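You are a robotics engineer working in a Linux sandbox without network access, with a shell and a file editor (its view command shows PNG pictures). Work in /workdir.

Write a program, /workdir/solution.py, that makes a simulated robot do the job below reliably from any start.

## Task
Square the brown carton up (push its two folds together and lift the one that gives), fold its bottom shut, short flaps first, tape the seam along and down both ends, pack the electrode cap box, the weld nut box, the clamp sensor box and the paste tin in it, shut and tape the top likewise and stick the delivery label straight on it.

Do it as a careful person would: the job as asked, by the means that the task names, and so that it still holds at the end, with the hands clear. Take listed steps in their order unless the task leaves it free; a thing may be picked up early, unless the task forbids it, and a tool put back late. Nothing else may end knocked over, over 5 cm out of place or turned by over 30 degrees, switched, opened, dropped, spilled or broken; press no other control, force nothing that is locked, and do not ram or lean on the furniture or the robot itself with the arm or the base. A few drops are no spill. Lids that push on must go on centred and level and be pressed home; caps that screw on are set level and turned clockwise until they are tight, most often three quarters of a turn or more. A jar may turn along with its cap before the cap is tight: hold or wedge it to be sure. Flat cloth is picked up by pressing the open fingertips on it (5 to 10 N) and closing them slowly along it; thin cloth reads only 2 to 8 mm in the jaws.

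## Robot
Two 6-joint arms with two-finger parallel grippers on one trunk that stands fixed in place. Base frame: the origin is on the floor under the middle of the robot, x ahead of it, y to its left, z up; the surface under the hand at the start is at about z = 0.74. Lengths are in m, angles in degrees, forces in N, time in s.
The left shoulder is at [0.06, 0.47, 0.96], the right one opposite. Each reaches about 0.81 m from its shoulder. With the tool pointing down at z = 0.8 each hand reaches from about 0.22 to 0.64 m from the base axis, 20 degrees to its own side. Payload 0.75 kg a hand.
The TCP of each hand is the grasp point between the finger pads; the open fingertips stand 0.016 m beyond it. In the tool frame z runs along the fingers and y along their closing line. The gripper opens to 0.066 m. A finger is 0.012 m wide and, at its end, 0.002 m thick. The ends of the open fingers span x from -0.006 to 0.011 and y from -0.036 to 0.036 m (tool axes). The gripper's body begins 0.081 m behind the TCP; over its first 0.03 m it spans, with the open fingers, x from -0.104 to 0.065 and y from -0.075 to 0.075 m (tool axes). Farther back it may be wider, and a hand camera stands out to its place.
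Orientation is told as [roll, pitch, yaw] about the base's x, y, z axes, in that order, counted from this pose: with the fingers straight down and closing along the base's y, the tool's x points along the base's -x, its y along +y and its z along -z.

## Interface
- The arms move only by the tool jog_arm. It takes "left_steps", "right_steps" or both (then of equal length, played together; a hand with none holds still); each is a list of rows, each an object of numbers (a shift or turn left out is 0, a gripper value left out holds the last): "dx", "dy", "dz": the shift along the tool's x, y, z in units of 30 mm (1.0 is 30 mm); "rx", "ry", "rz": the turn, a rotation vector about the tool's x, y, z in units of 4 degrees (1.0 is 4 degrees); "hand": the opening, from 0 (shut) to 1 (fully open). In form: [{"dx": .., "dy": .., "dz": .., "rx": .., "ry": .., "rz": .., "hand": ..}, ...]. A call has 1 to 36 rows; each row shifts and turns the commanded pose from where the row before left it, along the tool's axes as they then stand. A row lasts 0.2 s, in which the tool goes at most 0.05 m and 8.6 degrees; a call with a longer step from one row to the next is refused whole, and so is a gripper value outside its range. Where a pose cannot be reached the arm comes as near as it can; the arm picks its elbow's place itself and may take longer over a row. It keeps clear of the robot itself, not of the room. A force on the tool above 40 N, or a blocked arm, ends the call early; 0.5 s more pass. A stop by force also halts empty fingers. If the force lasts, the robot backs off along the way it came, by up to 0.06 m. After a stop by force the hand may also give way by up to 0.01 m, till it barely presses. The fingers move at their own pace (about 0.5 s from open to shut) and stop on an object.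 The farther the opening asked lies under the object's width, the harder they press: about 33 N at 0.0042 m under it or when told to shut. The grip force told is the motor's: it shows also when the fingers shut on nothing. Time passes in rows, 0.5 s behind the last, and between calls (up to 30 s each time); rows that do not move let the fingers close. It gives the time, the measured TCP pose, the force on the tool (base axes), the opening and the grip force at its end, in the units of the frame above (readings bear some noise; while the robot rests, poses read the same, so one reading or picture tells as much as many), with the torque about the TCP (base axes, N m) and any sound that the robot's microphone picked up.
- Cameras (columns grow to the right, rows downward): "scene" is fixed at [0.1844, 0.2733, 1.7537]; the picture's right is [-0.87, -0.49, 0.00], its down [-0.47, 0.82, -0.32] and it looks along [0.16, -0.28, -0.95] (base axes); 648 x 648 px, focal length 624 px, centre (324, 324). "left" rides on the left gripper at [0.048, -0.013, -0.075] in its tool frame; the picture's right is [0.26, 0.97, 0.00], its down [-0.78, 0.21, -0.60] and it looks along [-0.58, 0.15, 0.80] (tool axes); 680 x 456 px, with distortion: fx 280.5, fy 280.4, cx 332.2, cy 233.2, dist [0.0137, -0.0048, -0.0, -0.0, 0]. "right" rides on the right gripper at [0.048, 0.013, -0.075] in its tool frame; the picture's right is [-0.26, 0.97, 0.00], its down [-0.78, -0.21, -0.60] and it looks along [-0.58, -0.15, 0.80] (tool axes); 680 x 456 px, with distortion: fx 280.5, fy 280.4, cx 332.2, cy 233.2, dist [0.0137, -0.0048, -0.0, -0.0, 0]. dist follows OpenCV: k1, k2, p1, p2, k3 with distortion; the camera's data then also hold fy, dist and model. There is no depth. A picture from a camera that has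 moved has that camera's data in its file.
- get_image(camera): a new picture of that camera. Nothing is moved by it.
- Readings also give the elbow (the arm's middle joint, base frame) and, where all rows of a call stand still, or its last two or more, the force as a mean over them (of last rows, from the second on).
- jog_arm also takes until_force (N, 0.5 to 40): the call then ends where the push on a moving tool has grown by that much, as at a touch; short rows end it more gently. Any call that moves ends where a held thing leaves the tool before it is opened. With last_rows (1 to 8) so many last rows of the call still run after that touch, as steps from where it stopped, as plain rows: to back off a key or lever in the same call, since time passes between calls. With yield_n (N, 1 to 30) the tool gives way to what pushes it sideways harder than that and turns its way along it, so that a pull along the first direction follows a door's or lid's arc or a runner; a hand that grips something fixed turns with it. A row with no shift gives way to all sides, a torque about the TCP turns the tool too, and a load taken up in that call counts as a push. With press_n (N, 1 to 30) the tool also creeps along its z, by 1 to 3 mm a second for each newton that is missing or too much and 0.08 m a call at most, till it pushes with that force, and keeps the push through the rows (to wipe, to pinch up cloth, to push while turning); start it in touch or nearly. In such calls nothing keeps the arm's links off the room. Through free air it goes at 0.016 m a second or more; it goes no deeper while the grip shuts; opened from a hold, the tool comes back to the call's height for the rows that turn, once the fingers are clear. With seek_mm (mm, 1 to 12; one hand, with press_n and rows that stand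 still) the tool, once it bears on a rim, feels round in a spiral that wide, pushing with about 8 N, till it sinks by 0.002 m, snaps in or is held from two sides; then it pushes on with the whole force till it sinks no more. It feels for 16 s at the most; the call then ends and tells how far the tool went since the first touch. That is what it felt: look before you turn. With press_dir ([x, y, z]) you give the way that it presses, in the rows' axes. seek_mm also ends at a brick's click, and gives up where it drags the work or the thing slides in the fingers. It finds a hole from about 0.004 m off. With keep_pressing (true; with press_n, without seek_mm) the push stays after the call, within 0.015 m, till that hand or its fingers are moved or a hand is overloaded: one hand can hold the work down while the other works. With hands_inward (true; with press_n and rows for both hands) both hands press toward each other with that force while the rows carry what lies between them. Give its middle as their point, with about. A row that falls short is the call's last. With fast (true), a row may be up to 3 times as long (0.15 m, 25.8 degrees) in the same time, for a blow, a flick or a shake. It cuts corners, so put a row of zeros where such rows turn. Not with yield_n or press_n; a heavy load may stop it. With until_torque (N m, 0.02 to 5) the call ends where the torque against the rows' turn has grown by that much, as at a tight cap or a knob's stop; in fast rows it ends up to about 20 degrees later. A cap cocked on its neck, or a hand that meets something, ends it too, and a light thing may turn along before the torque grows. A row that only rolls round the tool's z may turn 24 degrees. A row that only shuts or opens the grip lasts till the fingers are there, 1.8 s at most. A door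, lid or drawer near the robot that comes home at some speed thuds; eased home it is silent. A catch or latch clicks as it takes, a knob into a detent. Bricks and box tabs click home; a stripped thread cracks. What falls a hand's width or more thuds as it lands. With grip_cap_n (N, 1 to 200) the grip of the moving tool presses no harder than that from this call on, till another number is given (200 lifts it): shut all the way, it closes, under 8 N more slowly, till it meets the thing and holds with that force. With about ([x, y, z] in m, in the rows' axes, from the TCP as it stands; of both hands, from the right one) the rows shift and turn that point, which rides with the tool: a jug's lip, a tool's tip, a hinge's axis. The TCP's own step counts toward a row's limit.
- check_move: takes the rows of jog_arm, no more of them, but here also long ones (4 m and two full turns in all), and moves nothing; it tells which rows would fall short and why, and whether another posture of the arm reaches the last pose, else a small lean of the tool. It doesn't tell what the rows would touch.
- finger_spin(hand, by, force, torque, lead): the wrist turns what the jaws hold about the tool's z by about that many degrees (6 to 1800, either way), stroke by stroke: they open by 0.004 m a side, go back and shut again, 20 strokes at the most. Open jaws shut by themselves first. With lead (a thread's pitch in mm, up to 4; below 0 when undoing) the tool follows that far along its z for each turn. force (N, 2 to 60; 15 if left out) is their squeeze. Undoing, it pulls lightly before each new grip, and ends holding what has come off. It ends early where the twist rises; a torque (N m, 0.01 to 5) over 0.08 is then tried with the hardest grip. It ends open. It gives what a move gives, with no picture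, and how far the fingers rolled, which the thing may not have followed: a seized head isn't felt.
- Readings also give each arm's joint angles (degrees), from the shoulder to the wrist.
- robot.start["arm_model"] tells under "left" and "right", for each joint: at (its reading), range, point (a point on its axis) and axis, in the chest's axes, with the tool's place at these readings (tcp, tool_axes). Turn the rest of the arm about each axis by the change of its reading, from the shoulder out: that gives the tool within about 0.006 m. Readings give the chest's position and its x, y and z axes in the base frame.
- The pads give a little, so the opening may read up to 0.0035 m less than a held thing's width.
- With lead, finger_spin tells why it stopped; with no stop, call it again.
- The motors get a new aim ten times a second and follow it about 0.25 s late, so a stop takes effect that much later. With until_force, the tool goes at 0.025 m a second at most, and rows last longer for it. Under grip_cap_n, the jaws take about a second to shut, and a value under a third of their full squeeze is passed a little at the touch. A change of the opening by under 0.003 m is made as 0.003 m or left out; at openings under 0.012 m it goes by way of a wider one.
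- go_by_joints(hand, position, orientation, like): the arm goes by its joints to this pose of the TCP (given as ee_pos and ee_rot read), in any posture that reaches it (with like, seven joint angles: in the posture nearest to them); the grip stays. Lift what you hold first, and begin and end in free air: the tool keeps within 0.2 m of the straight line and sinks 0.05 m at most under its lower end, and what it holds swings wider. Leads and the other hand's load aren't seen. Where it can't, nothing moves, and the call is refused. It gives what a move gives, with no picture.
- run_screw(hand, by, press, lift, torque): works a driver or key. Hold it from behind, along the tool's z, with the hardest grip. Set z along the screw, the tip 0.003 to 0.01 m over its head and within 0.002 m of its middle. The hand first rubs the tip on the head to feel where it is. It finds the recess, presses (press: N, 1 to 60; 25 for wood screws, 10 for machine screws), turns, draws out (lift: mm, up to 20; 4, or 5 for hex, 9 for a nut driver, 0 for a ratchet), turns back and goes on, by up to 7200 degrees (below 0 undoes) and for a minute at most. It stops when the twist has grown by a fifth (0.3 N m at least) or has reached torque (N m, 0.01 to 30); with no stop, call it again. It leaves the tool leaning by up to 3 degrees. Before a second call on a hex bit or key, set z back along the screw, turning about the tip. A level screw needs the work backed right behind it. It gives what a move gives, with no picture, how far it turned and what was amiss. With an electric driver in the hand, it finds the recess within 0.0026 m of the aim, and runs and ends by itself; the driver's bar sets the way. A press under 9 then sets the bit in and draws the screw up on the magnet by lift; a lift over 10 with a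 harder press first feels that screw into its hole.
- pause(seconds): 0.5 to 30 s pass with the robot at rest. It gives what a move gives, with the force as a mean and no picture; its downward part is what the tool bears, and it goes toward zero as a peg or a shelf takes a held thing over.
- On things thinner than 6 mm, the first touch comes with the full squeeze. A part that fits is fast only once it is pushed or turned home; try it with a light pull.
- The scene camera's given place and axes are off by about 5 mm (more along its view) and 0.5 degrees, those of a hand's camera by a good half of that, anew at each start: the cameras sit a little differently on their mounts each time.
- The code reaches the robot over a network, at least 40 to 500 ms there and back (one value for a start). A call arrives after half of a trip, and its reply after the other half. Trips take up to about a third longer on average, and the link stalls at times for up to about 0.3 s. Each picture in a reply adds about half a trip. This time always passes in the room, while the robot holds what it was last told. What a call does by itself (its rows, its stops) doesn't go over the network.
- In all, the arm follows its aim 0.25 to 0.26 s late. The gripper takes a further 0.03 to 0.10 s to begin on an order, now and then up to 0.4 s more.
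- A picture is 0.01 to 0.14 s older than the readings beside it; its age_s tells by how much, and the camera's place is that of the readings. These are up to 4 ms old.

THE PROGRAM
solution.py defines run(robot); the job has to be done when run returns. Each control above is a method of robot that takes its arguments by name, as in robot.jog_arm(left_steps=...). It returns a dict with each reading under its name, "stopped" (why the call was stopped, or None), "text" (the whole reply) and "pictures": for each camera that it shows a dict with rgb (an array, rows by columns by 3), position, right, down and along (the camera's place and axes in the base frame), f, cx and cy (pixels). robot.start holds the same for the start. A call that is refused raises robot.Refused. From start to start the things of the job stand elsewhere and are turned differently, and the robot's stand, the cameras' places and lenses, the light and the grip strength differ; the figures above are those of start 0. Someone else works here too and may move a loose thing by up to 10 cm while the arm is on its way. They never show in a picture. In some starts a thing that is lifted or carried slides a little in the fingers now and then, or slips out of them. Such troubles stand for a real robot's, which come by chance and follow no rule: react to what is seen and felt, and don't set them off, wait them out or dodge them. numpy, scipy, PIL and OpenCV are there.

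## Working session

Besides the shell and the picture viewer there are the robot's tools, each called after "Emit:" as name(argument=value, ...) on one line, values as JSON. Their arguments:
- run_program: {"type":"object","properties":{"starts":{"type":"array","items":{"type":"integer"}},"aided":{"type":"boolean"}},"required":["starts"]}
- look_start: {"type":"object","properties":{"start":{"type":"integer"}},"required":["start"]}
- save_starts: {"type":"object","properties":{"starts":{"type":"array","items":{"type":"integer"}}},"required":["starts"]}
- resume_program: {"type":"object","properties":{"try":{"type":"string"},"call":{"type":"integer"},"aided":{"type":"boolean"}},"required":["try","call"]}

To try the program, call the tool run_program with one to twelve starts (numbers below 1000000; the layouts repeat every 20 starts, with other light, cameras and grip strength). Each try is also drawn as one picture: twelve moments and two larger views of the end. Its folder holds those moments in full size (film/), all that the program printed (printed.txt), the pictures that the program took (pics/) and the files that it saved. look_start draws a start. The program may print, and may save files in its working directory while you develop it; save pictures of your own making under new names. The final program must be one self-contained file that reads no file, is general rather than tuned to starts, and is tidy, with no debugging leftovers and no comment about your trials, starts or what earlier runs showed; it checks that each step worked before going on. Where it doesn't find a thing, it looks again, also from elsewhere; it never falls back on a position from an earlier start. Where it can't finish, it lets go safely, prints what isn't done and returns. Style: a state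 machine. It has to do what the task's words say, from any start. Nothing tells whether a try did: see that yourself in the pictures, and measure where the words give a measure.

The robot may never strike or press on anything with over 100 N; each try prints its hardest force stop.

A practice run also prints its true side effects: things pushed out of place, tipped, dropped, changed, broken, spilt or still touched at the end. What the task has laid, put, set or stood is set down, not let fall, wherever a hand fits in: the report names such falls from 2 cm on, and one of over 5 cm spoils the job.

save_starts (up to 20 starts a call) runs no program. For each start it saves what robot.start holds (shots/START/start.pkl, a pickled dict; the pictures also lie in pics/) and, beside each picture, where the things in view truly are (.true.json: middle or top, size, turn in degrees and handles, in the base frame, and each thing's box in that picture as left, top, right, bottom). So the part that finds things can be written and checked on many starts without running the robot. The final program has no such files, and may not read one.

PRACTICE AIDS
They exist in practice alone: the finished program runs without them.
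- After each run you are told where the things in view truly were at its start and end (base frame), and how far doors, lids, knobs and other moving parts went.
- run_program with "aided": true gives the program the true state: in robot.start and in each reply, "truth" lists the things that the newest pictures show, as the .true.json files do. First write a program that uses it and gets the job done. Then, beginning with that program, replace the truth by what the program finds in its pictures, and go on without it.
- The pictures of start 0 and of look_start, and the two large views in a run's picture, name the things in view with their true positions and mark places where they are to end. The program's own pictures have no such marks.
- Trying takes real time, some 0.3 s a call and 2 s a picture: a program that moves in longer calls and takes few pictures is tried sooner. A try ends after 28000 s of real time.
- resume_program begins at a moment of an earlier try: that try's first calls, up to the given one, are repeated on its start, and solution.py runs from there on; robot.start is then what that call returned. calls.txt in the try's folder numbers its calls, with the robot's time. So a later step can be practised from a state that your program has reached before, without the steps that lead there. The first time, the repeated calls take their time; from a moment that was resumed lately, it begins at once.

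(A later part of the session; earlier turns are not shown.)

```bash
cd /workdir; cat src/20_arms.py
```

```text
# ---------------------------------------------------------------- arms

UPPER_ARM, FOREARM, HAND = vec(0.06, 0, 0.3), 0.3, 0.2
JOINT_RANGE = np.array([[-165, 165], [-98, 67], [17, 173], [-168, 168], [-98, 112], [-168, 168]], float)
FRICTION = vec(0.11, 0.12, 0.36, 0.22, 0.22, 0.16)
FRICTION_PER_NM = vec(0, 0.08, 0, 0, 0, 0)
SAG_PER_NM = vec(0, 0.18, 0.06, 0.7, 0.3, 0.8)
GIVE_PER_NM = vec(0.85, 0.22, 0.25, 1.0, 0.8, 1.0)


def shoulder(side):
    return vec(0.06, -0.47 * SIDES[side], 0.96)


def chain(side, q):
    """Tool pose, and a point on each joint's axis with that axis."""
    s = SIDES[side]
    base = turn(s * q[0] * Z)
    upper = base @ turn(q[1] * Y)
    fore = base @ turn((q[1] + q[2]) * Y)
    elbow = shoulder(side) + upper @ UPPER_ARM
    wrist = elbow + FOREARM * fore[:, 2]
    rolled = fore @ turn(s * q[3] * Z)
    R = rolled @ turn(q[4] * Y) @ turn(s * q[5] * Z)
    points = np.array([shoulder(side), shoulder(side), elbow, wrist, wrist, wrist])
    axes = np.array([s * Z, base[:, 1], base[:, 1], s * fore[:, 2], rolled[:, 1], s * R[:, 2]])
    return Pose(wrist + HAND * R[:, 2], R), points, axes


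def forward(side, q):
    return chain(side, q)[0]


def postures(side, pose):
    """The joint angles that give a tool pose, whatever their ranges: with the wrist bent down, and bent up."""
    s = SIDES[side]
    w = pose.p - HAND * pose.R[:, 2] - shoulder(side)
    a, b = norm(UPPER_ARM), FOREARM
    cosine = (w @ w - a * a - b * b) / (2 * a * b)
    if abs(cosine) > 1:
        return []
    bend, crank = np.degrees(np.arccos(cosine)), heading(UPPER_ARM[[2, 0]])
    lean = heading((w[2], np.hypot(w[0], w[1]))) - heading((a + b * cosine, b * sind(bend))) - crank
    M = (turn(heading(w) * Z) @ turn((lean + bend + crank) * Y)).T @ pose.R
    pitch = np.degrees(np.arccos(np.clip(M[2, 2], -1, 1)))
    roll, spin = heading(M[:2, 2]), heading((-M[2, 0], M[2, 1]))
    return [vec(s * heading(w), lean, bend + crank, s * wrap(roll + flip), sign * pitch, s * wrap(spin + flip))
            for flip, sign in ((0, 1), (180, -1))]


def inverse(side, pose, near=None):
    """Joint angles for a tool pose (nearest to `near`, else with the wrist bent down), or None."""
    q = min(postures(side, pose), key=lambda q: -q[4] if near is None else np.abs(q - near).sum(), default=None)
    return q if q is not None and np.all(q >= JOINT_RANGE[:, 0]) and np.all(q <= JOINT_RANGE[:, 1]) else None


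class Load:
    """A thing in a hand: the tool's pose in its axes, its width there, and its solids, centre of mass and working point."""

    def __init__(self, thing, grip, width, solids, mass=0.0, centre=(0, 0, 0), point=None):
        self.thing, self.grip, self.width, self.mass = thing, grip, width, mass
        held = grip.inverse()
        self.solids, self.centre = [solid.moved(held) for solid in solids], held(centre)
        self.point = FINGERTIP if point is None else held(point)
        self.skin = np.vstack([np.zeros((0, 3))] + [solid.skin(0.02) for solid in self.solids])


NOTHING = Load(None, Pose(), 0, [])


def weight_torques(side, q, load):
    """The torque of the arm's and its load's weight about each joint."""
    tool, points, axes = chain(side, q)
    masses = [(2, 0.8, (points[1] + points[2]) / 2), (3, 0.9, (points[2] + points[3]) / 2),
              (6, 0.75, tool(-0.015, 0, -0.105)), (6, load.mass, tool(load.centre))]
    torques = np.zeros(6)
    for joints, mass, centre in masses:
        arm = centre - points[:joints]
        torques[:joints] += 9.81 * mass * (axes[:joints, 1] * arm[:, 0] - axes[:joints, 0] * arm[:, 1])
    return torques


def push_torques(side, q, force, point):
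    """The joint torques with which the tool's `point` pushes with `force`."""
    tool, points, axes = chain(side, q)
    return np.cross(axes, tool(point) - points) @ force


def comfort(q):
    """At least 1 where the joints are well inside their ranges and the arm is not stretched out."""
    return min((q - JOINT_RANGE[:, 0]).min(), (JOINT_RANGE[:, 1] - q).min(), q[2] - 42, abs(q[4]) - 2) / 12


class Key:
    """A moment on a hand's way: the tool's pose, its opening (None holds it) and the force that it pushes with.

    `pace` is how far the tool may go in one row on its way there.
    """

    def __init__(self, pose, opening=None, push=(0, 0, 0), pace=0.015):
        self.pose, self.opening, self.push, self.pace = pose, opening, np.array(push, float), pace

    def rows_to(self, key, point):
        distance, angle = (self.pose @ Pose(point)).gap(key.pose @ Pose(point))
        shutting = 0 if None in (self.opening, key.opening) else abs(key.opening - self.opening)
        return int(np.ceil(max(distance / key.pace, angle / 5, norm(key.push - self.push) / 4, shutting / 0.008, 1) - 1e-6))

    def toward(self, key, part, point):
        pose = (self.pose @ Pose(point)).toward(key.pose @ Pose(point), part) @ Pose(-point)
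        opening = key.opening if None in (self.opening, key.opening) else self.opening + part * (key.opening - self.opening)
        return Key(pose, opening, self.push + part * (key.push - self.push))


def filled_in(keys):
    """The keys, with more of them between those that lie far apart."""
    full = keys[:1]
    for a, b in zip(keys, keys[1:]):
        distance, angle = a.pose.gap(b.pose)
        count = int(max(distance / 0.035, angle / 16)) + 1
        full += [a.toward(b, i / count, FINGERTIP) for i in range(1, count + 1)]
    return full


class Arm:
    """One arm. Its poses are true ones: the joints' zero errors, sag and friction are allowed for."""

    def __init__(self, side):
        self.side = side
        self.zero, self.shift = np.zeros(6), np.zeros(3)
        self.load = NOTHING

    def recalibrate(self, zero, shift):
        self.q = self.q + zero - self.zero
        self.zero, self.shift = zero, shift

    def read(self, reply):
        self.angles = np.delete(np.array(reply[self.side + "_joint angles"], float), 2)
        self.width, self.force = float(reply[self.side + "_width"]), vec(*reply[self.side + "_wrist_force"])

    def at(self, q):
        return forward(self.side, q) + self.shift

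    def reach(self, pose, near=None):
        return inverse(self.side, pose + -self.shift, near)

    @property
    def pose(self):
        return self.at(self.angles + self.zero)

    @property
    def goal(self):
        return self.at(self.q)

    def idle(self):
        return self.load is NOTHING and not self.push.any()

    def has_lost_load(self):
        return self.width < self.load.width - 0.008

    def take_measured(self):
        """The robot has set its command so that the arm stays where it is; that command is only roughly known."""
        self.lead, self.push, self.opening, self.adrift = np.zeros(6), np.zeros(3), None, True
        self.q = self.angles + self.zero
        self.sent = forward(self.side, self.angles - 0.65 * SAG_PER_NM * weight_torques(self.side, self.q, NOTHING))

    def command_for(self, q):
        """Step the goal to q; gives the joint angles to ask for so that the arm gets there."""
        self.lead = np.clip(self.lead + (q - self.q) / 0.2, -1, 1)
        self.q = q
        torques = weight_torques(self.side, q, self.load)
        friction = FRICTION + FRICTION_PER_NM * np.abs(torques)
        give = GIVE_PER_NM * push_torques(self.side, q, self.push, self.load.point)
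        return q - self.zero - SAG_PER_NM * torques + self.lead * friction + give

    def row_to(self, pose, opening):
        """The row of jog_arm that takes the command on to this pose."""
        step, self.sent = self.sent.inverse() @ pose, pose
        row = dict(zip(("dx", "dy", "dz", "rx", "ry", "rz"), np.r_[step.p / 0.03, rotvec(step.R) / 4].tolist()))
        if opening is not None:
            self.opening, row["hand"] = opening, float(np.clip(opening / FULL_OPENING, 0, 1))
        return row

    def frames(self, q):
        tool, points, axes = chain(self.side, q)
        return tool + self.shift, Pose(points[3] + self.shift, axes_zy(points[3] - points[2], axes[4]))

    def solids(self, q=None, width=None):
        tool, forearm = self.frames(self.q if q is None else q)
        parts = hand_solids(self.width if width is None else width) + self.load.solids
        return [part.moved(tool) for part in parts] + [FOREARM_PART.moved(forearm)]

    def clearance(self, q, crowd, width):
        """How far the arm is from the crowd; without a width, the fingers and what they hold do not count."""
        tool, forearm = self.frames(q)
        hand = WRIST_SKIN if width is None else np.vstack([hand_skin(width), self.load.skin])
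        return min(crowd.distance(tool(hand)), crowd.distance(forearm(FOREARM_SKIN)))

    def line(self, start, keys):
        """Joint angles for a row of keys, or None where the arm cannot follow them."""
        path = [start]
        for key in keys:
            path.append(self.reach(key.pose, path[-1]))
            if path[-1] is None or np.abs(path[-1] - path[-2]).max() > 100:
                return None
        return path[1:]

    def rehearse(self, keys, clear, touched, bar=-np.inf):
        """How well the arm would get through the keys (1 at best, below 0 if not at all), and its joint path.

        It is to keep off the crowd `clear`; only its fingers may touch the crowd `touched`.
        Ways that do no better than `bar` are not followed up.
        """
        best = (-np.inf, None)
        if not all(postures(self.side, key.pose + -self.shift) for key in keys):
            return best
        keys = filled_in(keys)
        for first in postures(self.side, keys[0].pose + -self.shift):
            path = self.line(first, keys)
            if path:
                merit, width = min(1, *map(comfort, path)) - 0.1 * (first[4] < 0), self.width
                for q, key in zip(path, keys):
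                    width = width if key.opening is None else key.opening
                    if merit > max(bar, best[0]):
                        merit = min(merit, self.clearance(q, clear, width) / 0.02, self.clearance(q, touched, None) / 0.015)
                best = max(best, (merit, path), key=lambda found: found[0])
        return best


def other(side):
    return "left" if side == "right" else "right"


def joint_steps(side, start, end, step, swing):
    """Even steps of the joints, in each of which the tool goes and turns no more than so much."""
    samples = [forward(side, q) for q in np.linspace(start, end, 7)]
    count = max(6 * max(d / step, a / swing) for d, a in (a.gap(b) for a, b in zip(samples, samples[1:])))
    count = max(count, np.abs(end - start).max() / (1.6 * swing), 1)
    return list(np.linspace(start, end, int(np.ceil(count)) + 1)[1:])


def find_route(arm, end, crowd, width, margin):
    """Joint angles, from where the arm is to `end`, between which it moves clear of the crowd."""
    side, start = arm.side, arm.q
    ends = [(forward(side, q)(FINGERTIP), arm.clearance(q, crowd, width)) for q in (start, end)]

    def free(a, b):
        steps = joint_steps(side, a, b, 0.015, 5.0)
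        for q in steps[::-4] + steps:
            tip = forward(side, q)(FINGERTIP)
            needed = min(margin, *(gap - 0.003 + 0.1 * norm(tip - at) for at, gap in ends))
            if arm.clearance(q, crowd, width) < needed:
                return False
        return True

    if free(start, end):
        return [start, end]
    chance = np.random.default_rng(0)

    def aside(q):
        for _ in range(20):
            pose = forward(side, q)
            shift = chance.uniform(0, 0.12) * Z - chance.uniform(0, 0.08) * pose.R[:, 2] + chance.normal(0, 0.03, 3)
            found = inverse(side, pose + shift, q)
            if found is not None:
                return found
        return q - chance.uniform(3, 15) * np.eye(6)[1]

    def cost(route):
        return sum(norm((b - a) * (1, 1, 1, 0.4, 0.4, 0.25)) for a, b in zip(route, route[1:]))

    for stops in (1, 2, 3):
        routes = [[start] + [aside(start + (end - start) * part) for part in parts] + [end]
                  for parts in np.sort(np.clip(chance.uniform(-0.4, 1.4, (40 * stops, stops)), 0, 1))]
        for route in sorted(routes, key=cost):
            if all(free(a, b) for a, b in zip(route, route[1:])):
                return route
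    raise NoWay(f"the {side} arm finds no free way")


class Arms:
    """Both arms, moved together through jog_arm."""

    def __init__(self, robot):
        self.robot = robot
        self.left, self.right = Arm("left"), Arm("right")
        self.sounds = Counter()
        self.note(robot.start)
        self.left.take_measured()
        self.right.take_measured()

    def __getitem__(self, side):
        return getattr(self, side)

    def note(self, reply):
        self.left.read(reply)
        self.right.read(reply)
        self.sounds.update(re.findall(r"\w+", " ".join(re.findall(r"heard:(.*)", reply.get("text", "")))))

    def anchor(self, side, q):
        """Send a free arm by its joints to a goal near by, so that later steps count from a known place."""
        arm = self[side]
        q = arm.command_for(q)
        arm.sent, arm.adrift = forward(side, q), False
        self.move(self.robot.go_by_joints, hand=side, position=arm.sent.p.tolist(),
                  orientation=to_euler(arm.sent.R).tolist(), like=np.insert(q, 2, 0).tolist())

    def move(self, control, **arguments):
        """Call a control, and see that the move has run to its end with nothing lost."""
        try:
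            reply = control(**arguments)
        except self.robot.Refused as refusal:
            reply = dict(self.robot.pause(seconds=0.5), stopped=f"refused: {refusal}")
        self.note(reply)
        if reply["stopped"]:
            self.left.take_measured()
            self.right.take_measured()
            raise Stopped(reply["stopped"])
        for side in SIDES:
            if self[side].has_lost_load():
                raise Failed(f"the {self[side].load.thing} has slipped out of the {side} hand")

    def play(self, paths):
        """Run equally long paths of joint angles, each with an opening and a push."""
        standing = {side: (self[side].q, self[side].opening, self[side].push) for side in SIDES}
        rows, owners = {side: [] for side in paths}, []
        for index, moments in enumerate(zip(*paths.values())):
            targets, count = {}, 1
            for side, (q, _, push) in zip(paths, moments):
                arm = self[side]
                arm.push, swing = push, np.abs(q - arm.q).max()
                targets[side] = forward(side, arm.command_for(q))
                distance, angle = arm.sent.gap(targets[side])
                count = max(count, distance / 0.048, angle / 8.3, swing / 12.5)
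            for left in range(int(np.ceil(count)), 0, -1):
                owners.append(index)
                for side, (_, opening, _) in zip(paths, moments):
                    rows[side].append(self[side].row_to(self[side].sent.toward(targets[side], 1 / left), opening))
        for first in range(0, len(owners), 36):
            try:
                self.move(self.robot.jog_arm, **{side + "_steps": rows[side][first:first + 36] for side in paths})
            except Stopped as stop:
                brushed = re.search(r"row (\d+) \((left|right) hand\): the held thing left", str(stop))
                if not brushed or self[brushed[2]].load is not NOTHING:
                    for side in SIDES:
                        if side not in paths and side not in str(stop) and standing[side][2].any():
                            self.play({side: [standing[side]] * 2})
                    raise
                index = owners[min(first + int(brushed[1]), len(owners)) - 1]
                return self.play({side: paths.get(side, [standing[side]] * (owners[-1] + 1))[index:] for side in SIDES})

    def follow(self, **tracks):
        """Move one hand or both, in step, straight from key to key."""
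        between = {side: [] for side in tracks}
        at = {side: Key(self[side].goal, self[side].opening, self[side].push) for side in tracks}
        for keys in zip(*tracks.values()):
            count = max(at[side].rows_to(key, self[side].load.point) for side, key in zip(tracks, keys))
            for side, key in zip(tracks, keys):
                between[side] += [at[side].toward(key, i / count, self[side].load.point) for i in range(1, count + 1)]
                at[side] = key
        paths = {side: self[side].line(self[side].q, keys) for side, keys in between.items()}
        if None in paths.values():
            raise Failed("an arm cannot follow its path")
        self.play({side: [(q, key.opening, key.push) for q, key in zip(paths[side], between[side])] for side in tracks})

    def travel(self, side, end, things, opening=None, margin=0.025):
        """A free move to joint angles, round the things and the other arm."""
        arm = self[side]
        crowd = Crowd(things + FURNITURE + self[other(side)].solids())
        if arm.clearance(end, crowd, arm.width if opening is None else opening) < 0:
            raise NoWay(f"there is no room where the {side} hand is to go")
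        narrow = arm.width if opening is None else min(arm.width, opening)
        stops = find_route(arm, end, crowd, narrow, margin)
        path = [arm.q] * (1 + int((arm.width - narrow) / 0.04))
        for a, b in zip(stops, stops[1:]):
            if arm.load is NOTHING:
                path += joint_steps(side, a, b, 0.04, 7.5)
            else:
                path += [a + (b - a) * sind(angle) ** 2 for angle in np.linspace(0, 90, 3 + len(joint_steps(side, a, b, 0.02, 4)))]
        narrowing = opening if narrow == opening else None
        moments = [(q, narrowing, 0 * Z) for q in path] + [(end, opening, 0 * Z)] * 2 * (narrowing != opening)
        legs = [list(leg) for _, leg in groupby(moments, lambda moment: moment[0][4] > 0)]
        for leg, onward in zip(legs, legs[1:]):
            # Rows cannot tell the arm how to pass through a straight wrist; it does that by its joints.
            onward[:] = [moment for moment in onward if abs(moment[0][4]) > 8] or onward[-1:]
            self.play({side: leg[:1] + [moment for moment in leg[1:] if abs(moment[0][4]) > 8]})
            self.anchor(side, onward[0][0])
        self.play({side: legs[-1]})
        if arm.adrift or np.abs(arm.angles + arm.zero - end).max() > 10:
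            self.anchor(side, end)

    def grip(self, side, opening):
        self[side].opening = opening
        self.move(self.robot.jog_arm, **{side + "_steps": [{"hand": float(np.clip(opening / FULL_OPENING, 0, 1))}]})

    def wait(self, seconds):
        self.note(self.robot.pause(seconds=seconds))
```

```bash
cd /workdir; cat src/50_ways.py src/65_hands.py
```

```text
# ---------------------------------------------------------------- the hands' ways

SKIMMING, FEELING = 0.0015, 0.008


def leaning(side, tilt, spin=0.0):
    """Tool axes that point `tilt` degrees from straight down toward the other arm, closing along x till spun."""
    s = SIDES[side]
    return axes_zx((0, s * sind(tilt), -cosd(tilt)), vec(0, -s * cosd(tilt), -sind(tilt))) @ turn(spin * Z)


def opening_way(side, carton, goal, slant, along, lean=40):
    """Feel for the table; squeeze the lying carton's folds; lift the right one a little, and further; swing it up.

    The left fingertip stands on the table, so that it bears on the lower wall. The underside is dragged to `goal`.
    """
    tip = vec(0.0025 + 0.0085 * np.sign(slant), 0, 0.016)
    start, underside = carton.spread, carton.underside() @ Pose(0.003 * Y)

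    def key(angle, force, gap=0.0, height=0.0, down=0, pace=0.008):
        frame = underside.toward(goal, np.interp(angle, (max(start, 37), max(start + 1, 75)), (0, 1)))
        upper = vec(along, -LENGTH / 2 - WIDTH * cosd(angle), CARD + WIDTH * sind(angle))
        lower = vec(along, LENGTH / 2, CARD)
        if side == "left":
            point, force = lower + (0, 0.005 + 0.3 * gap, SKIMMING - CARD), min(force, 14)
            R = from_euler((np.interp(angle, (60, 90), (-lean, -42)), 0, np.interp(angle, (45, 80), (slant, 0))))
        else:
            point, R, down = upper - (0, 0.004 + gap, 0.01), from_euler((10 - 0.15 * angle, -slant, 0)), 0
        return Key(frame @ tool_at(point + height * Z, R, tip), 0, frame.R @ (SIDES[side] * force * unit(lower - upper) - down * Z), pace)

    angles, forces = (6, 9, 12, 16, 22, 30, 37, 45, 55, 65, 75, 83, 90), (18, 22, 18, 14, 11, 8, 6, 5, 4, 4, 3, 3, 3)
    feel = [key(start, 0, 0.02, 0.07), key(start, 0, 0.017, 0.01, pace=0.012), key(start, 0, 0.017, -FEELING, pace=0.003)]
    squeeze = [key(start, 0, 0.017, 0.008), key(start, 0, 0.012, down=3, pace=0.004), key(start, 0, down=3, pace=0.004),
               key(start, min(np.interp(start, angles, forces), 12), down=3)]
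    swing = [(angle, key(angle, force, down=3 if angle < 35 else 2)) for angle, force in zip(angles, forces) if angle > start]
    return [feel, squeeze] + [[key for angle, key in swing if low < angle <= high] for low, high in ((0, 6), (6, 30), (30, 90))]


def creasing_way(underside, slant, along, farthest=135):
    """The right hand bears on the lying carton's upper right fold; it rocks that past square, so that it stays square."""
    def key(angle, press, off=0.0):
        radial = vec(0, -cosd(angle), sind(angle))
        fold = vec(along, -LENGTH / 2 - 0.002 - off, 0.0055 + off) + WIDTH * radial
        return Key(underside @ tool_at(fold, from_euler((-30, -slant, 0)), vec(0.0025, 0.005, 0.0013)), 0, -press * underside.R @ radial, 0.008)

    return [[key(93, 0), key(96, 5)], [key(angle, 5) for angle in np.linspace(105, farthest, 4)],
            [key(angle, 0) for angle in np.linspace(farthest, 88, 5)] + [key(88, 0, 0.03)]]


def carrying_way(side, start, end, contact, roll, spin):
    """Pinch the carton between its end walls, lift it, roll it about its length and set it down.

    `start` and `end` are the level poses of its middle, `contact` is where the hands bear, counted from
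    there. The left hand is a pivot; the right one turns the carton with its two open fingers.
    """
    s = SIDES[side]

    def key(middle, rolled=0.0, force=14.0, gap=0.002, pace=0.012):
        point = turn(rolled * Y) @ contact - s * (LENGTH / 2 + CARD / 2 + gap) * Y
        if side == "left" or not roll:
            R, opening = leaning(side, 50, spin), 0
        else:
            R, opening = turn((spin + rolled) * Y) @ leaning(side, 90 - 12 * cosd(spin + rolled)), 0.055
        return Key(middle @ tool_at(point, R), opening, s * force * middle.R[:, 1], pace)

    height = 0.95 if roll else start.p[2] + 0.025
    lifted, above = (Pose((*pose.p[:2], height), pose.R) for pose in (start, end))
    turning = lifted.toward(above, 0.5) if not roll else Pose((max(end.p[0], 0.36), *above.p[1:]), start.toward(end, 0.5).R)
    keys = [key(start, force=0, gap=0.025), key(start, force=0, pace=0.006), key(start), key(start), key(lifted)]
    keys += [key(turning, rolled) for rolled in np.linspace(0, roll, 1 + abs(roll) // 30)]
    return [keys + [key(above, roll), key(end + 0.012 * Z, roll), key(end + -0.001 * Z, roll, pace=0.005),
                    key(end, roll, 0), key(end, roll, 0, 0.025, 0.006)]]


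def short_flap_way(side, carton, tilt):
    """Fold a short flap in with one finger, rolling the hand so that the other brings the front flap over it; draw out."""
    s = SIDES[side]
    wall = carton.flap(1, side, 0) @ Pose(R=turn(s * 90 * Z))

    def key(angle, spin=0, opening=FULL_OPENING, gap=0.004, inward=0, down=0, out=0.0, pace=0.015):
        radius = np.interp(angle, (0, 90), (0.05, 0.035))
        tip = vec(-0.034, s * (radius * sind(angle) - gap * cosd(angle) - out), radius * cosd(angle) + gap * sind(angle) + 0.4 * out)
        pose = Pose(wall(tip), carton.pose.R @ leaning(side, tilt, s * spin)) @ Pose((0, s * (opening / 2 + 0.001), -0.016))
        return Key(pose, opening, wall.R @ vec(0, s * inward, -down), pace)

    outside, inside = key(90, 90, gap=0.008, out=0.09, pace=0.01), key(90, 90, gap=0.008, pace=0.01)
    keys = [outside, inside]
    if not carton.short_flaps_in():
        keys = [key(0, gap=0.03), key(0, gap=0.008, pace=0.01)]
        keys += [key(angle, inward=np.interp(angle, (0, 42, 98), (0, 4, 0)), down=6 * angle / 98) for angle in range(7, 99, 7)]
        keys += [key(98, spin, gap=0.002, down=6) for spin in (30, 60)]
    keys += [key(98, 90, opening, gap=0.002, down=6) for opening in (FULL_OPENING, 0.022, 0.022)]
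    return [keys, [key(98, 90, gap=0.002, down=4), inside, outside]]


def back_flap_way(carton, slant):
    """The right hand comes round the back flap's edge; swings it most of the way down; slips off it."""
    def key(angle, opening, out=0.0, down=0):
        flap = carton.flap(1, "back", angle)
        ahead = cosd(slant) * flap.R[:, 1] - sind(slant) * flap.R[:, 2]
        return Key(Pose(flap(0, -0.115, 0.066) - out * ahead, axes_zy(ahead, flap.R[:, 0])), opening, -down * Z, 0.012)

    start = min(carton.flaps[2], 70)
    return [[key(start, 0.04, 0.05), key(start, 0.04)], [key(angle, 0, down=4) for angle in np.linspace(start, 75, 7)[1:]],
            [key(75, 0.012), key(75, 0.012), key(75, 0.012, 0.05)]]


def front_flap_way(carton, tilt):
    """One finger of the left hand swings the front flap down while the other comes over the back flap; both press them shut."""
    R = carton.pose.R @ leaning("left", tilt)

    def key(angle, gap=0.004, down=0):
        tip = carton.flap(1, "front", angle)(gap, -0.085, np.interp(angle, (35, 75), (0.068, 0.056)))
        return Key(tool_at(tip, R, vec(0, -FULL_OPENING / 2 - 0.001, 0.016)), FULL_OPENING, -down * Z, 0.01)

    return [[key(30, 0.025)] + [key(angle, down=down) for angle, down in zip(np.linspace(30, 75, 7), np.linspace(1, 8, 7))],
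            [Key(tool_at(carton.pose(0, 0.085, HALF_HEIGHT + 0.002), R), FULL_OPENING, -18 * Z, 0.004)]]


def steadying_way(carton, across, along, tilt, bearing, spin):
    """The left hand bears on a long flap, clear of the seam."""
    R = carton.pose.R @ turn(bearing * Z) @ leaning("left", tilt, spin)
    return [[Key(tool_at(carton.pose(across, along, HALF_HEIGHT + height), R), 0, -down * Z, pace)
             for height, down, pace in ((0.03, 0, 0.01), (0.002, 0, 0.008), (0.002, 18, 0.008))]]


def taping_way(carton, grip, near, far):
    """The tape gun's way: up the right end; along the seam to the middle; on till it touches the left end; down that; away.

    `grip` is the tool's pose in the gun's axes, `near` and `far` are the gun's leans at the two ends. Going down, the
    roller is apt to dig in, so it bears lightly, and is eased off and pressed on again after each short stretch.
    """
    def key(y, z, lean, push=(0, 0), pace=0.008):
        gun = Pose(R=axes_zx(-X, vec(0, -sind(lean), -cosd(lean))))
        return Key(carton.pose @ Pose((0, y, z)) @ gun @ Pose(-ROLLER) @ grip, None, carton.pose.R @ vec(0, *push), pace)

    end, top = HALF_LENGTH + ROLLER_RADIUS, HALF_HEIGHT + ROLLER_RADIUS
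    stations = HALF_HEIGHT - vec(0.016, 0.029, 0.042, 0.055)
    low = stations[-1]
    rising = [key(-end - 0.03, low + 0.01, near), key(-end, low, near, pace=0.006), key(-end, low, near, (7, 0)),
              key(-end, top, near, (7, 3), 0.005), key(-end + 0.004, top + 0.01, near + 10, (4, 3), 0.004),
              key(-HALF_LENGTH + 0.01, top + 0.01, -15, (3, 0), 0.004)]
    along = [key(-HALF_LENGTH + 0.014, top, -5, (2, -9), 0.004), key(0, top, -5, (1, -9))]
    corner = [(HALF_LENGTH + 0.02 * cosd(angle), HALF_HEIGHT + 0.02 * sind(angle)) for angle in (75, 45, 15)]
    onward = [key(HALF_LENGTH - 0.008, top, -5, (1, -9))]
    onward += [key(y, z, lean, pace=0.004) for (y, z), lean in zip(corner, np.linspace(-5, far, 5)[1:4])]
    onward += [key(end + 0.01, stations[0], far, pace=0.005), key(end, stations[0], far, (-7, 0), 0.004)]
    down = []
    for above, below in zip(stations, stations[1:]):
        down += [key(end, above, far, (-2, 0)), key(end, below, far, (-3, 0), 0.004), key(end + 0.005, below, far, pace=0.004),
                 key(end, below, far, (-7, 0), 0.003)]
    away = [key(end + 0.005, low, far), key(end + 0.035, low + 0.01, 45), key(end + 0.06, low + 0.05, 25),
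            key(end + 0.06, top + 0.1, 0, pace=0.012)]
    return [rising, along, onward, down, away]


def lowering_way(pose, opening, height=0.08):
    """Come straight down to a pose."""
    return [[Key(pose + height * Z, opening), Key(pose + 0.02 * Z, opening, pace=0.012), Key(pose, opening, pace=0.005)]]


def packing_way(carton, item, grip, spin, lean):
    """Lower an item into its corner of the carton, with the hand leaning toward the middle."""
    across, along = item.slot
    _, width, height = item.size
    R = turn(-across * 19 * Y) @ turn(along * lean * X) @ turn(spin * Z)
    rest = vec(across * 0.039, along * 0.052, 2 * CARD - HALF_HEIGHT + (np.abs(R[2]) @ item.size) / 2)
    return [[Key(carton.pose @ Pose(rest * (inward, inward, 1) + rise * Z, R) @ grip, None, pace=pace)
             for inward, rise, pace in ((0.5, 0.21, 0.015), (0.85, 0.09, 0.012), (1, 0.015, 0.01), (1, 0, 0.004))]]


def label_grip(skew, flip):
    """The tool's pose in the label's axes as it pinches the label's near end by its faces."""
    return tool_at(LABEL_PINCH, turn(skew * Z) @ axes_zy(X, flip * Z))


def tipped(label, pitch, shift=0 * Z):
    """The label's pose as its pinched end is shifted, and tipped so that its far end points down."""
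    return label @ Pose(LABEL_PINCH + shift, turn(pitch * Y)) @ Pose(-LABEL_PINCH)


def peeling_way(label, grip, pitch):
    """Come round the label's overhanging end; peel it off the feeder."""
    pinch = tipped(label, pitch) @ grip
    return [[Key(pinch + -back * pinch.R[:, 2], 0.03, pace=pace) for back, pace in ((0.06, 0.015), (0.02, 0.01), (0, 0.004))],
            [Key(tipped(label, pitch, vec(ahead, 0, up)) @ grip, 0, pace=pace) for ahead, up, pace in ((0.017, 0.06, 0.004), (0.01, 0.11, 0.008))]]


def laying_way(place, grip, pitch):
    """Set the label's far end down and lower the rest round it; draw the fingers out from under it."""
    free = LABEL_SIZE[0] / 2 - LABEL_PINCH[0]

    def key(slope, up=0.0, back=0.0, opening=0.0, pace=0.004):
        return Key(tipped(place, pitch, vec(free * (1 - cosd(slope)) - back, 0, free * sind(slope) + up)) @ grip, opening, pace=pace)

    return [[key(pitch, 0.04)], [key(pitch, 0.01, pace=0.008)] + [key(slope) for slope in np.linspace(pitch, 4, 4)],
            [key(4, 0.005, opening=0.012), key(4, 0.005, 0.035, 0.012, 0.003), key(4, 0.04, 0.08, 0.012, 0.01)]]


def dabbing_way(place, stations, opening, tilt, spin):
    """The right hand presses the label down at each station along it, and stays on the last."""
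    R = place.R @ turn(90 * Z) @ leaning("right", tilt, spin)
    keys = [Key(tool_at(place(along, 0, height), R), opening, -down * Z, 0.006)
            for along in stations for height, down in ((0.008, 0), (0, 2), (0, 8), (0.002, 0), (0.008, 0))]
    return [[Key(keys[0].pose + 0.04 * Z, opening)] + keys[:-2], [Key(keys[-1].pose + 0.04 * Z, opening, pace=0.01)]]


# ---------------------------------------------------------------- planning and looking

PARK = vec(-55, -42, 122, 0, 80, 0)


class Way:
    """A hand's keys in stages, with what was chosen for them, how well the arm gets through them, and its joint path."""

    def __init__(self, side, stages=(), choice=None, merit=-np.inf, path=None):
        self.side, self.stages, self.choice, self.merit, self.path = side, list(stages), choice, merit, path

    def moved(self, shift):
        stages = [[Key(shift @ key.pose, key.opening, shift.R @ key.push, key.pace) for key in stage] for stage in self.stages]
        return Way(self.side, stages, self.choice, self.merit, self.path)


def first_good(options, merit=lambda option: option.merit, good=0.8):
    """The first option that is good enough, else the best one."""
    best = None
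    for option in options:
        if best is None or merit(option) > merit(best):
            best = option
        if merit(best) > good:
            break
    return best


def least_merit(ways):
    return min(way.merit for way in ways)


class Hands:
    """Chooses the hands' ways among the things on the bench, and takes hands and cameras where they are needed."""

    def __init__(self, robot):
        self.arms = Arms(robot)
        self.bench = Bench(robot, self.arms)

    def choose(self, side, make, choices, clear, touched=(), good=0.8, holding=None):
        """The way `make(choice)` for the first of the choices that the arm manages well, else for the best.

        `holding` tells what the hand will hold by then, if not what it holds now.
        """
        clear, touched = Crowd(clear), Crowd(list(touched) + FURNITURE)
        arm, best = copy.copy(self.arms[side]), Way(side)
        if holding:
            arm.load, arm.width = holding, holding.width
        for choice in choices:
            stages = make(choice)
            merit, path = arm.rehearse(sum(stages, []), clear, touched, best.merit)
            if merit > best.merit:
                best = Way(side, stages, choice, merit, path)
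            if merit > good:
                break
        return best

    def with_room(self, move):
        """Make a free move; if it finds no way, park the idle hands and try again."""
        try:
            move()
        except NoWay:
            for side in ("left", "right", "left"):
                if self.arms[side].idle():
                    with suppress(NoWay):
                        self.park(side)
            move()

    def enter(self, *ways):
        """Take the hands to where their ways begin."""
        def move():
            for way in ways:
                arm, second = self.arms[way.side], self.arms[other(way.side)]
                crowd = Crowd(second.solids())
                if len(ways) == 1 and second.idle() and min(arm.clearance(q, crowd, arm.width) for q in way.path) < 0.012:
                    self.park(second.side)
                self.arms.travel(way.side, way.path[0], self.bench.things(), way.stages[0][0].opening)

        for way in ways:
            if way.merit < 0:
                raise Failed(f"the {way.side} hand cannot get at its work")
        self.with_room(move)

    def follow(self, *ways):
        """Go through the next stage of each way, in step."""
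        self.arms.follow(**{way.side: way.stages.pop(0) for way in ways})

    def shift(self, side, shift, opening=None):
        """Move a hand straight by so much, no longer pushing."""
        goal = self.arms[side].goal
        self.arms.follow(**{side: [Key(goal), Key(goal + shift, opening, pace=0.012)]})

    def back_off(self, side):
        """Take a hand out of whatever it may touch, in short straight steps."""
        arm = self.arms[side]
        crowd = Crowd(self.bench.things() + FURNITURE + self.arms[other(side)].solids())

        def merit(direction):
            path = arm.line(arm.q, [Key(arm.goal + length * direction) for length in (0.01, 0.025, 0.04)])
            if not path or min(map(comfort, path)) < min(0, comfort(arm.q)):
                return -np.inf
            return np.mean([arm.clearance(q, crowd, arm.width) for q in path]) + 0.006 * direction @ natural

        for _ in range(4):
            natural = -arm.goal.R[:, 2] if arm.load is NOTHING else Z
            directions = [unit(natural + aside) for aside in (0 * Z, Z, -X, Y, -Y, 2 * Y, -2 * Y, X)]
            if arm.clearance(arm.q, crowd, arm.width) < 0.025 and merit(max(directions, key=merit)) > -np.inf:
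                self.shift(side, 0.04 * max(directions, key=merit))

    def watch(self, target, offsets):
        self.with_room(lambda: [self.aim(side, target, offset) for side, offset in offsets.items()])

    def aim(self, side, target, offset):
        """Take a hand's camera to about `offset` from the target, with the target clear of the fingers."""
        arm, things = self.arms[side], self.bench.things()
        crowd = Crowd(things + FURNITURE + self.arms[other(side)].solids())
        toward = unit((shoulder(side) - target - offset) * (1, 1, 0))
        options = []
        for detour in (0 * Z, 0.06 * Z, 0.06 * toward, 0.06 * toward + 0.07 * Z, 0.14 * toward, 0.14 * toward + 0.1 * Z, 0.24 * toward):
            eye = target + offset + detour
            for roll in range(0, 360, 15):
                camera = Pose(eye, axes_zx(target - eye, vec(1, 0.2, 0.1)) @ turn(roll * Z) @ turn(-20 * X))
                q = arm.reach(camera @ CAMERA_ON_TOOL[side].inverse())
                if q is not None and comfort(q) > 0.6:
                    options.append((norm((q - arm.q) * (1, 1, 1, 0.6, 0.6, 0.4)) + 1000 * norm(detour), q))
        for _, q in sorted(options, key=lambda option: option[0]):
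            if arm.clearance(q, crowd, FULL_OPENING) > 0.035:
                return self.arms.travel(side, q, things, FULL_OPENING)
        self.park(side)

    def park(self, side):
        if np.abs(self.arms[side].q - PARK).max() > 5:
            self.arms.travel(side, PARK, self.bench.things(), FULL_OPENING)

    def look_round(self, name, find, target, *sides):
        """Find a thing near the target with the scene camera and these hands' cameras, from one place after another."""
        for bearing, distance, height in ((0, 0.28, 0.22), (30, 0.2, 0.3), (-30, 0.3, 0.28)):
            self.watch(target, {side: turn(SIDES[side] * (bearing - 100) * Z) @ vec(distance, 0, height) for side in sides})
            if find(self.bench.pictures(*sides)):
                return
        raise Failed(f"the {name} is not to be seen")

    def approach(self, name, find, where, plan):
        """Take the hands to the ways that `plan` gives, and give these once the thing is seen to be still there."""
        confirmed = False
        for _ in range(4):
            ways, before = plan(), where()
            sides = [way.side for way in ways]
            self.enter(*ways)
            seen = find(self.bench.pictures(*sides))
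            if confirmed and not seen:
                return ways
            if not seen:
                self.look_round(name, find, before.p, *sides)
            distance, angle = before.gap(where())
            confirmed = distance < 0.012 and angle < 6
            if confirmed and seen:
                return [way.moved(where() @ before.inverse()) for way in ways]
        raise Failed(f"the {name} does not stay in its place")
```

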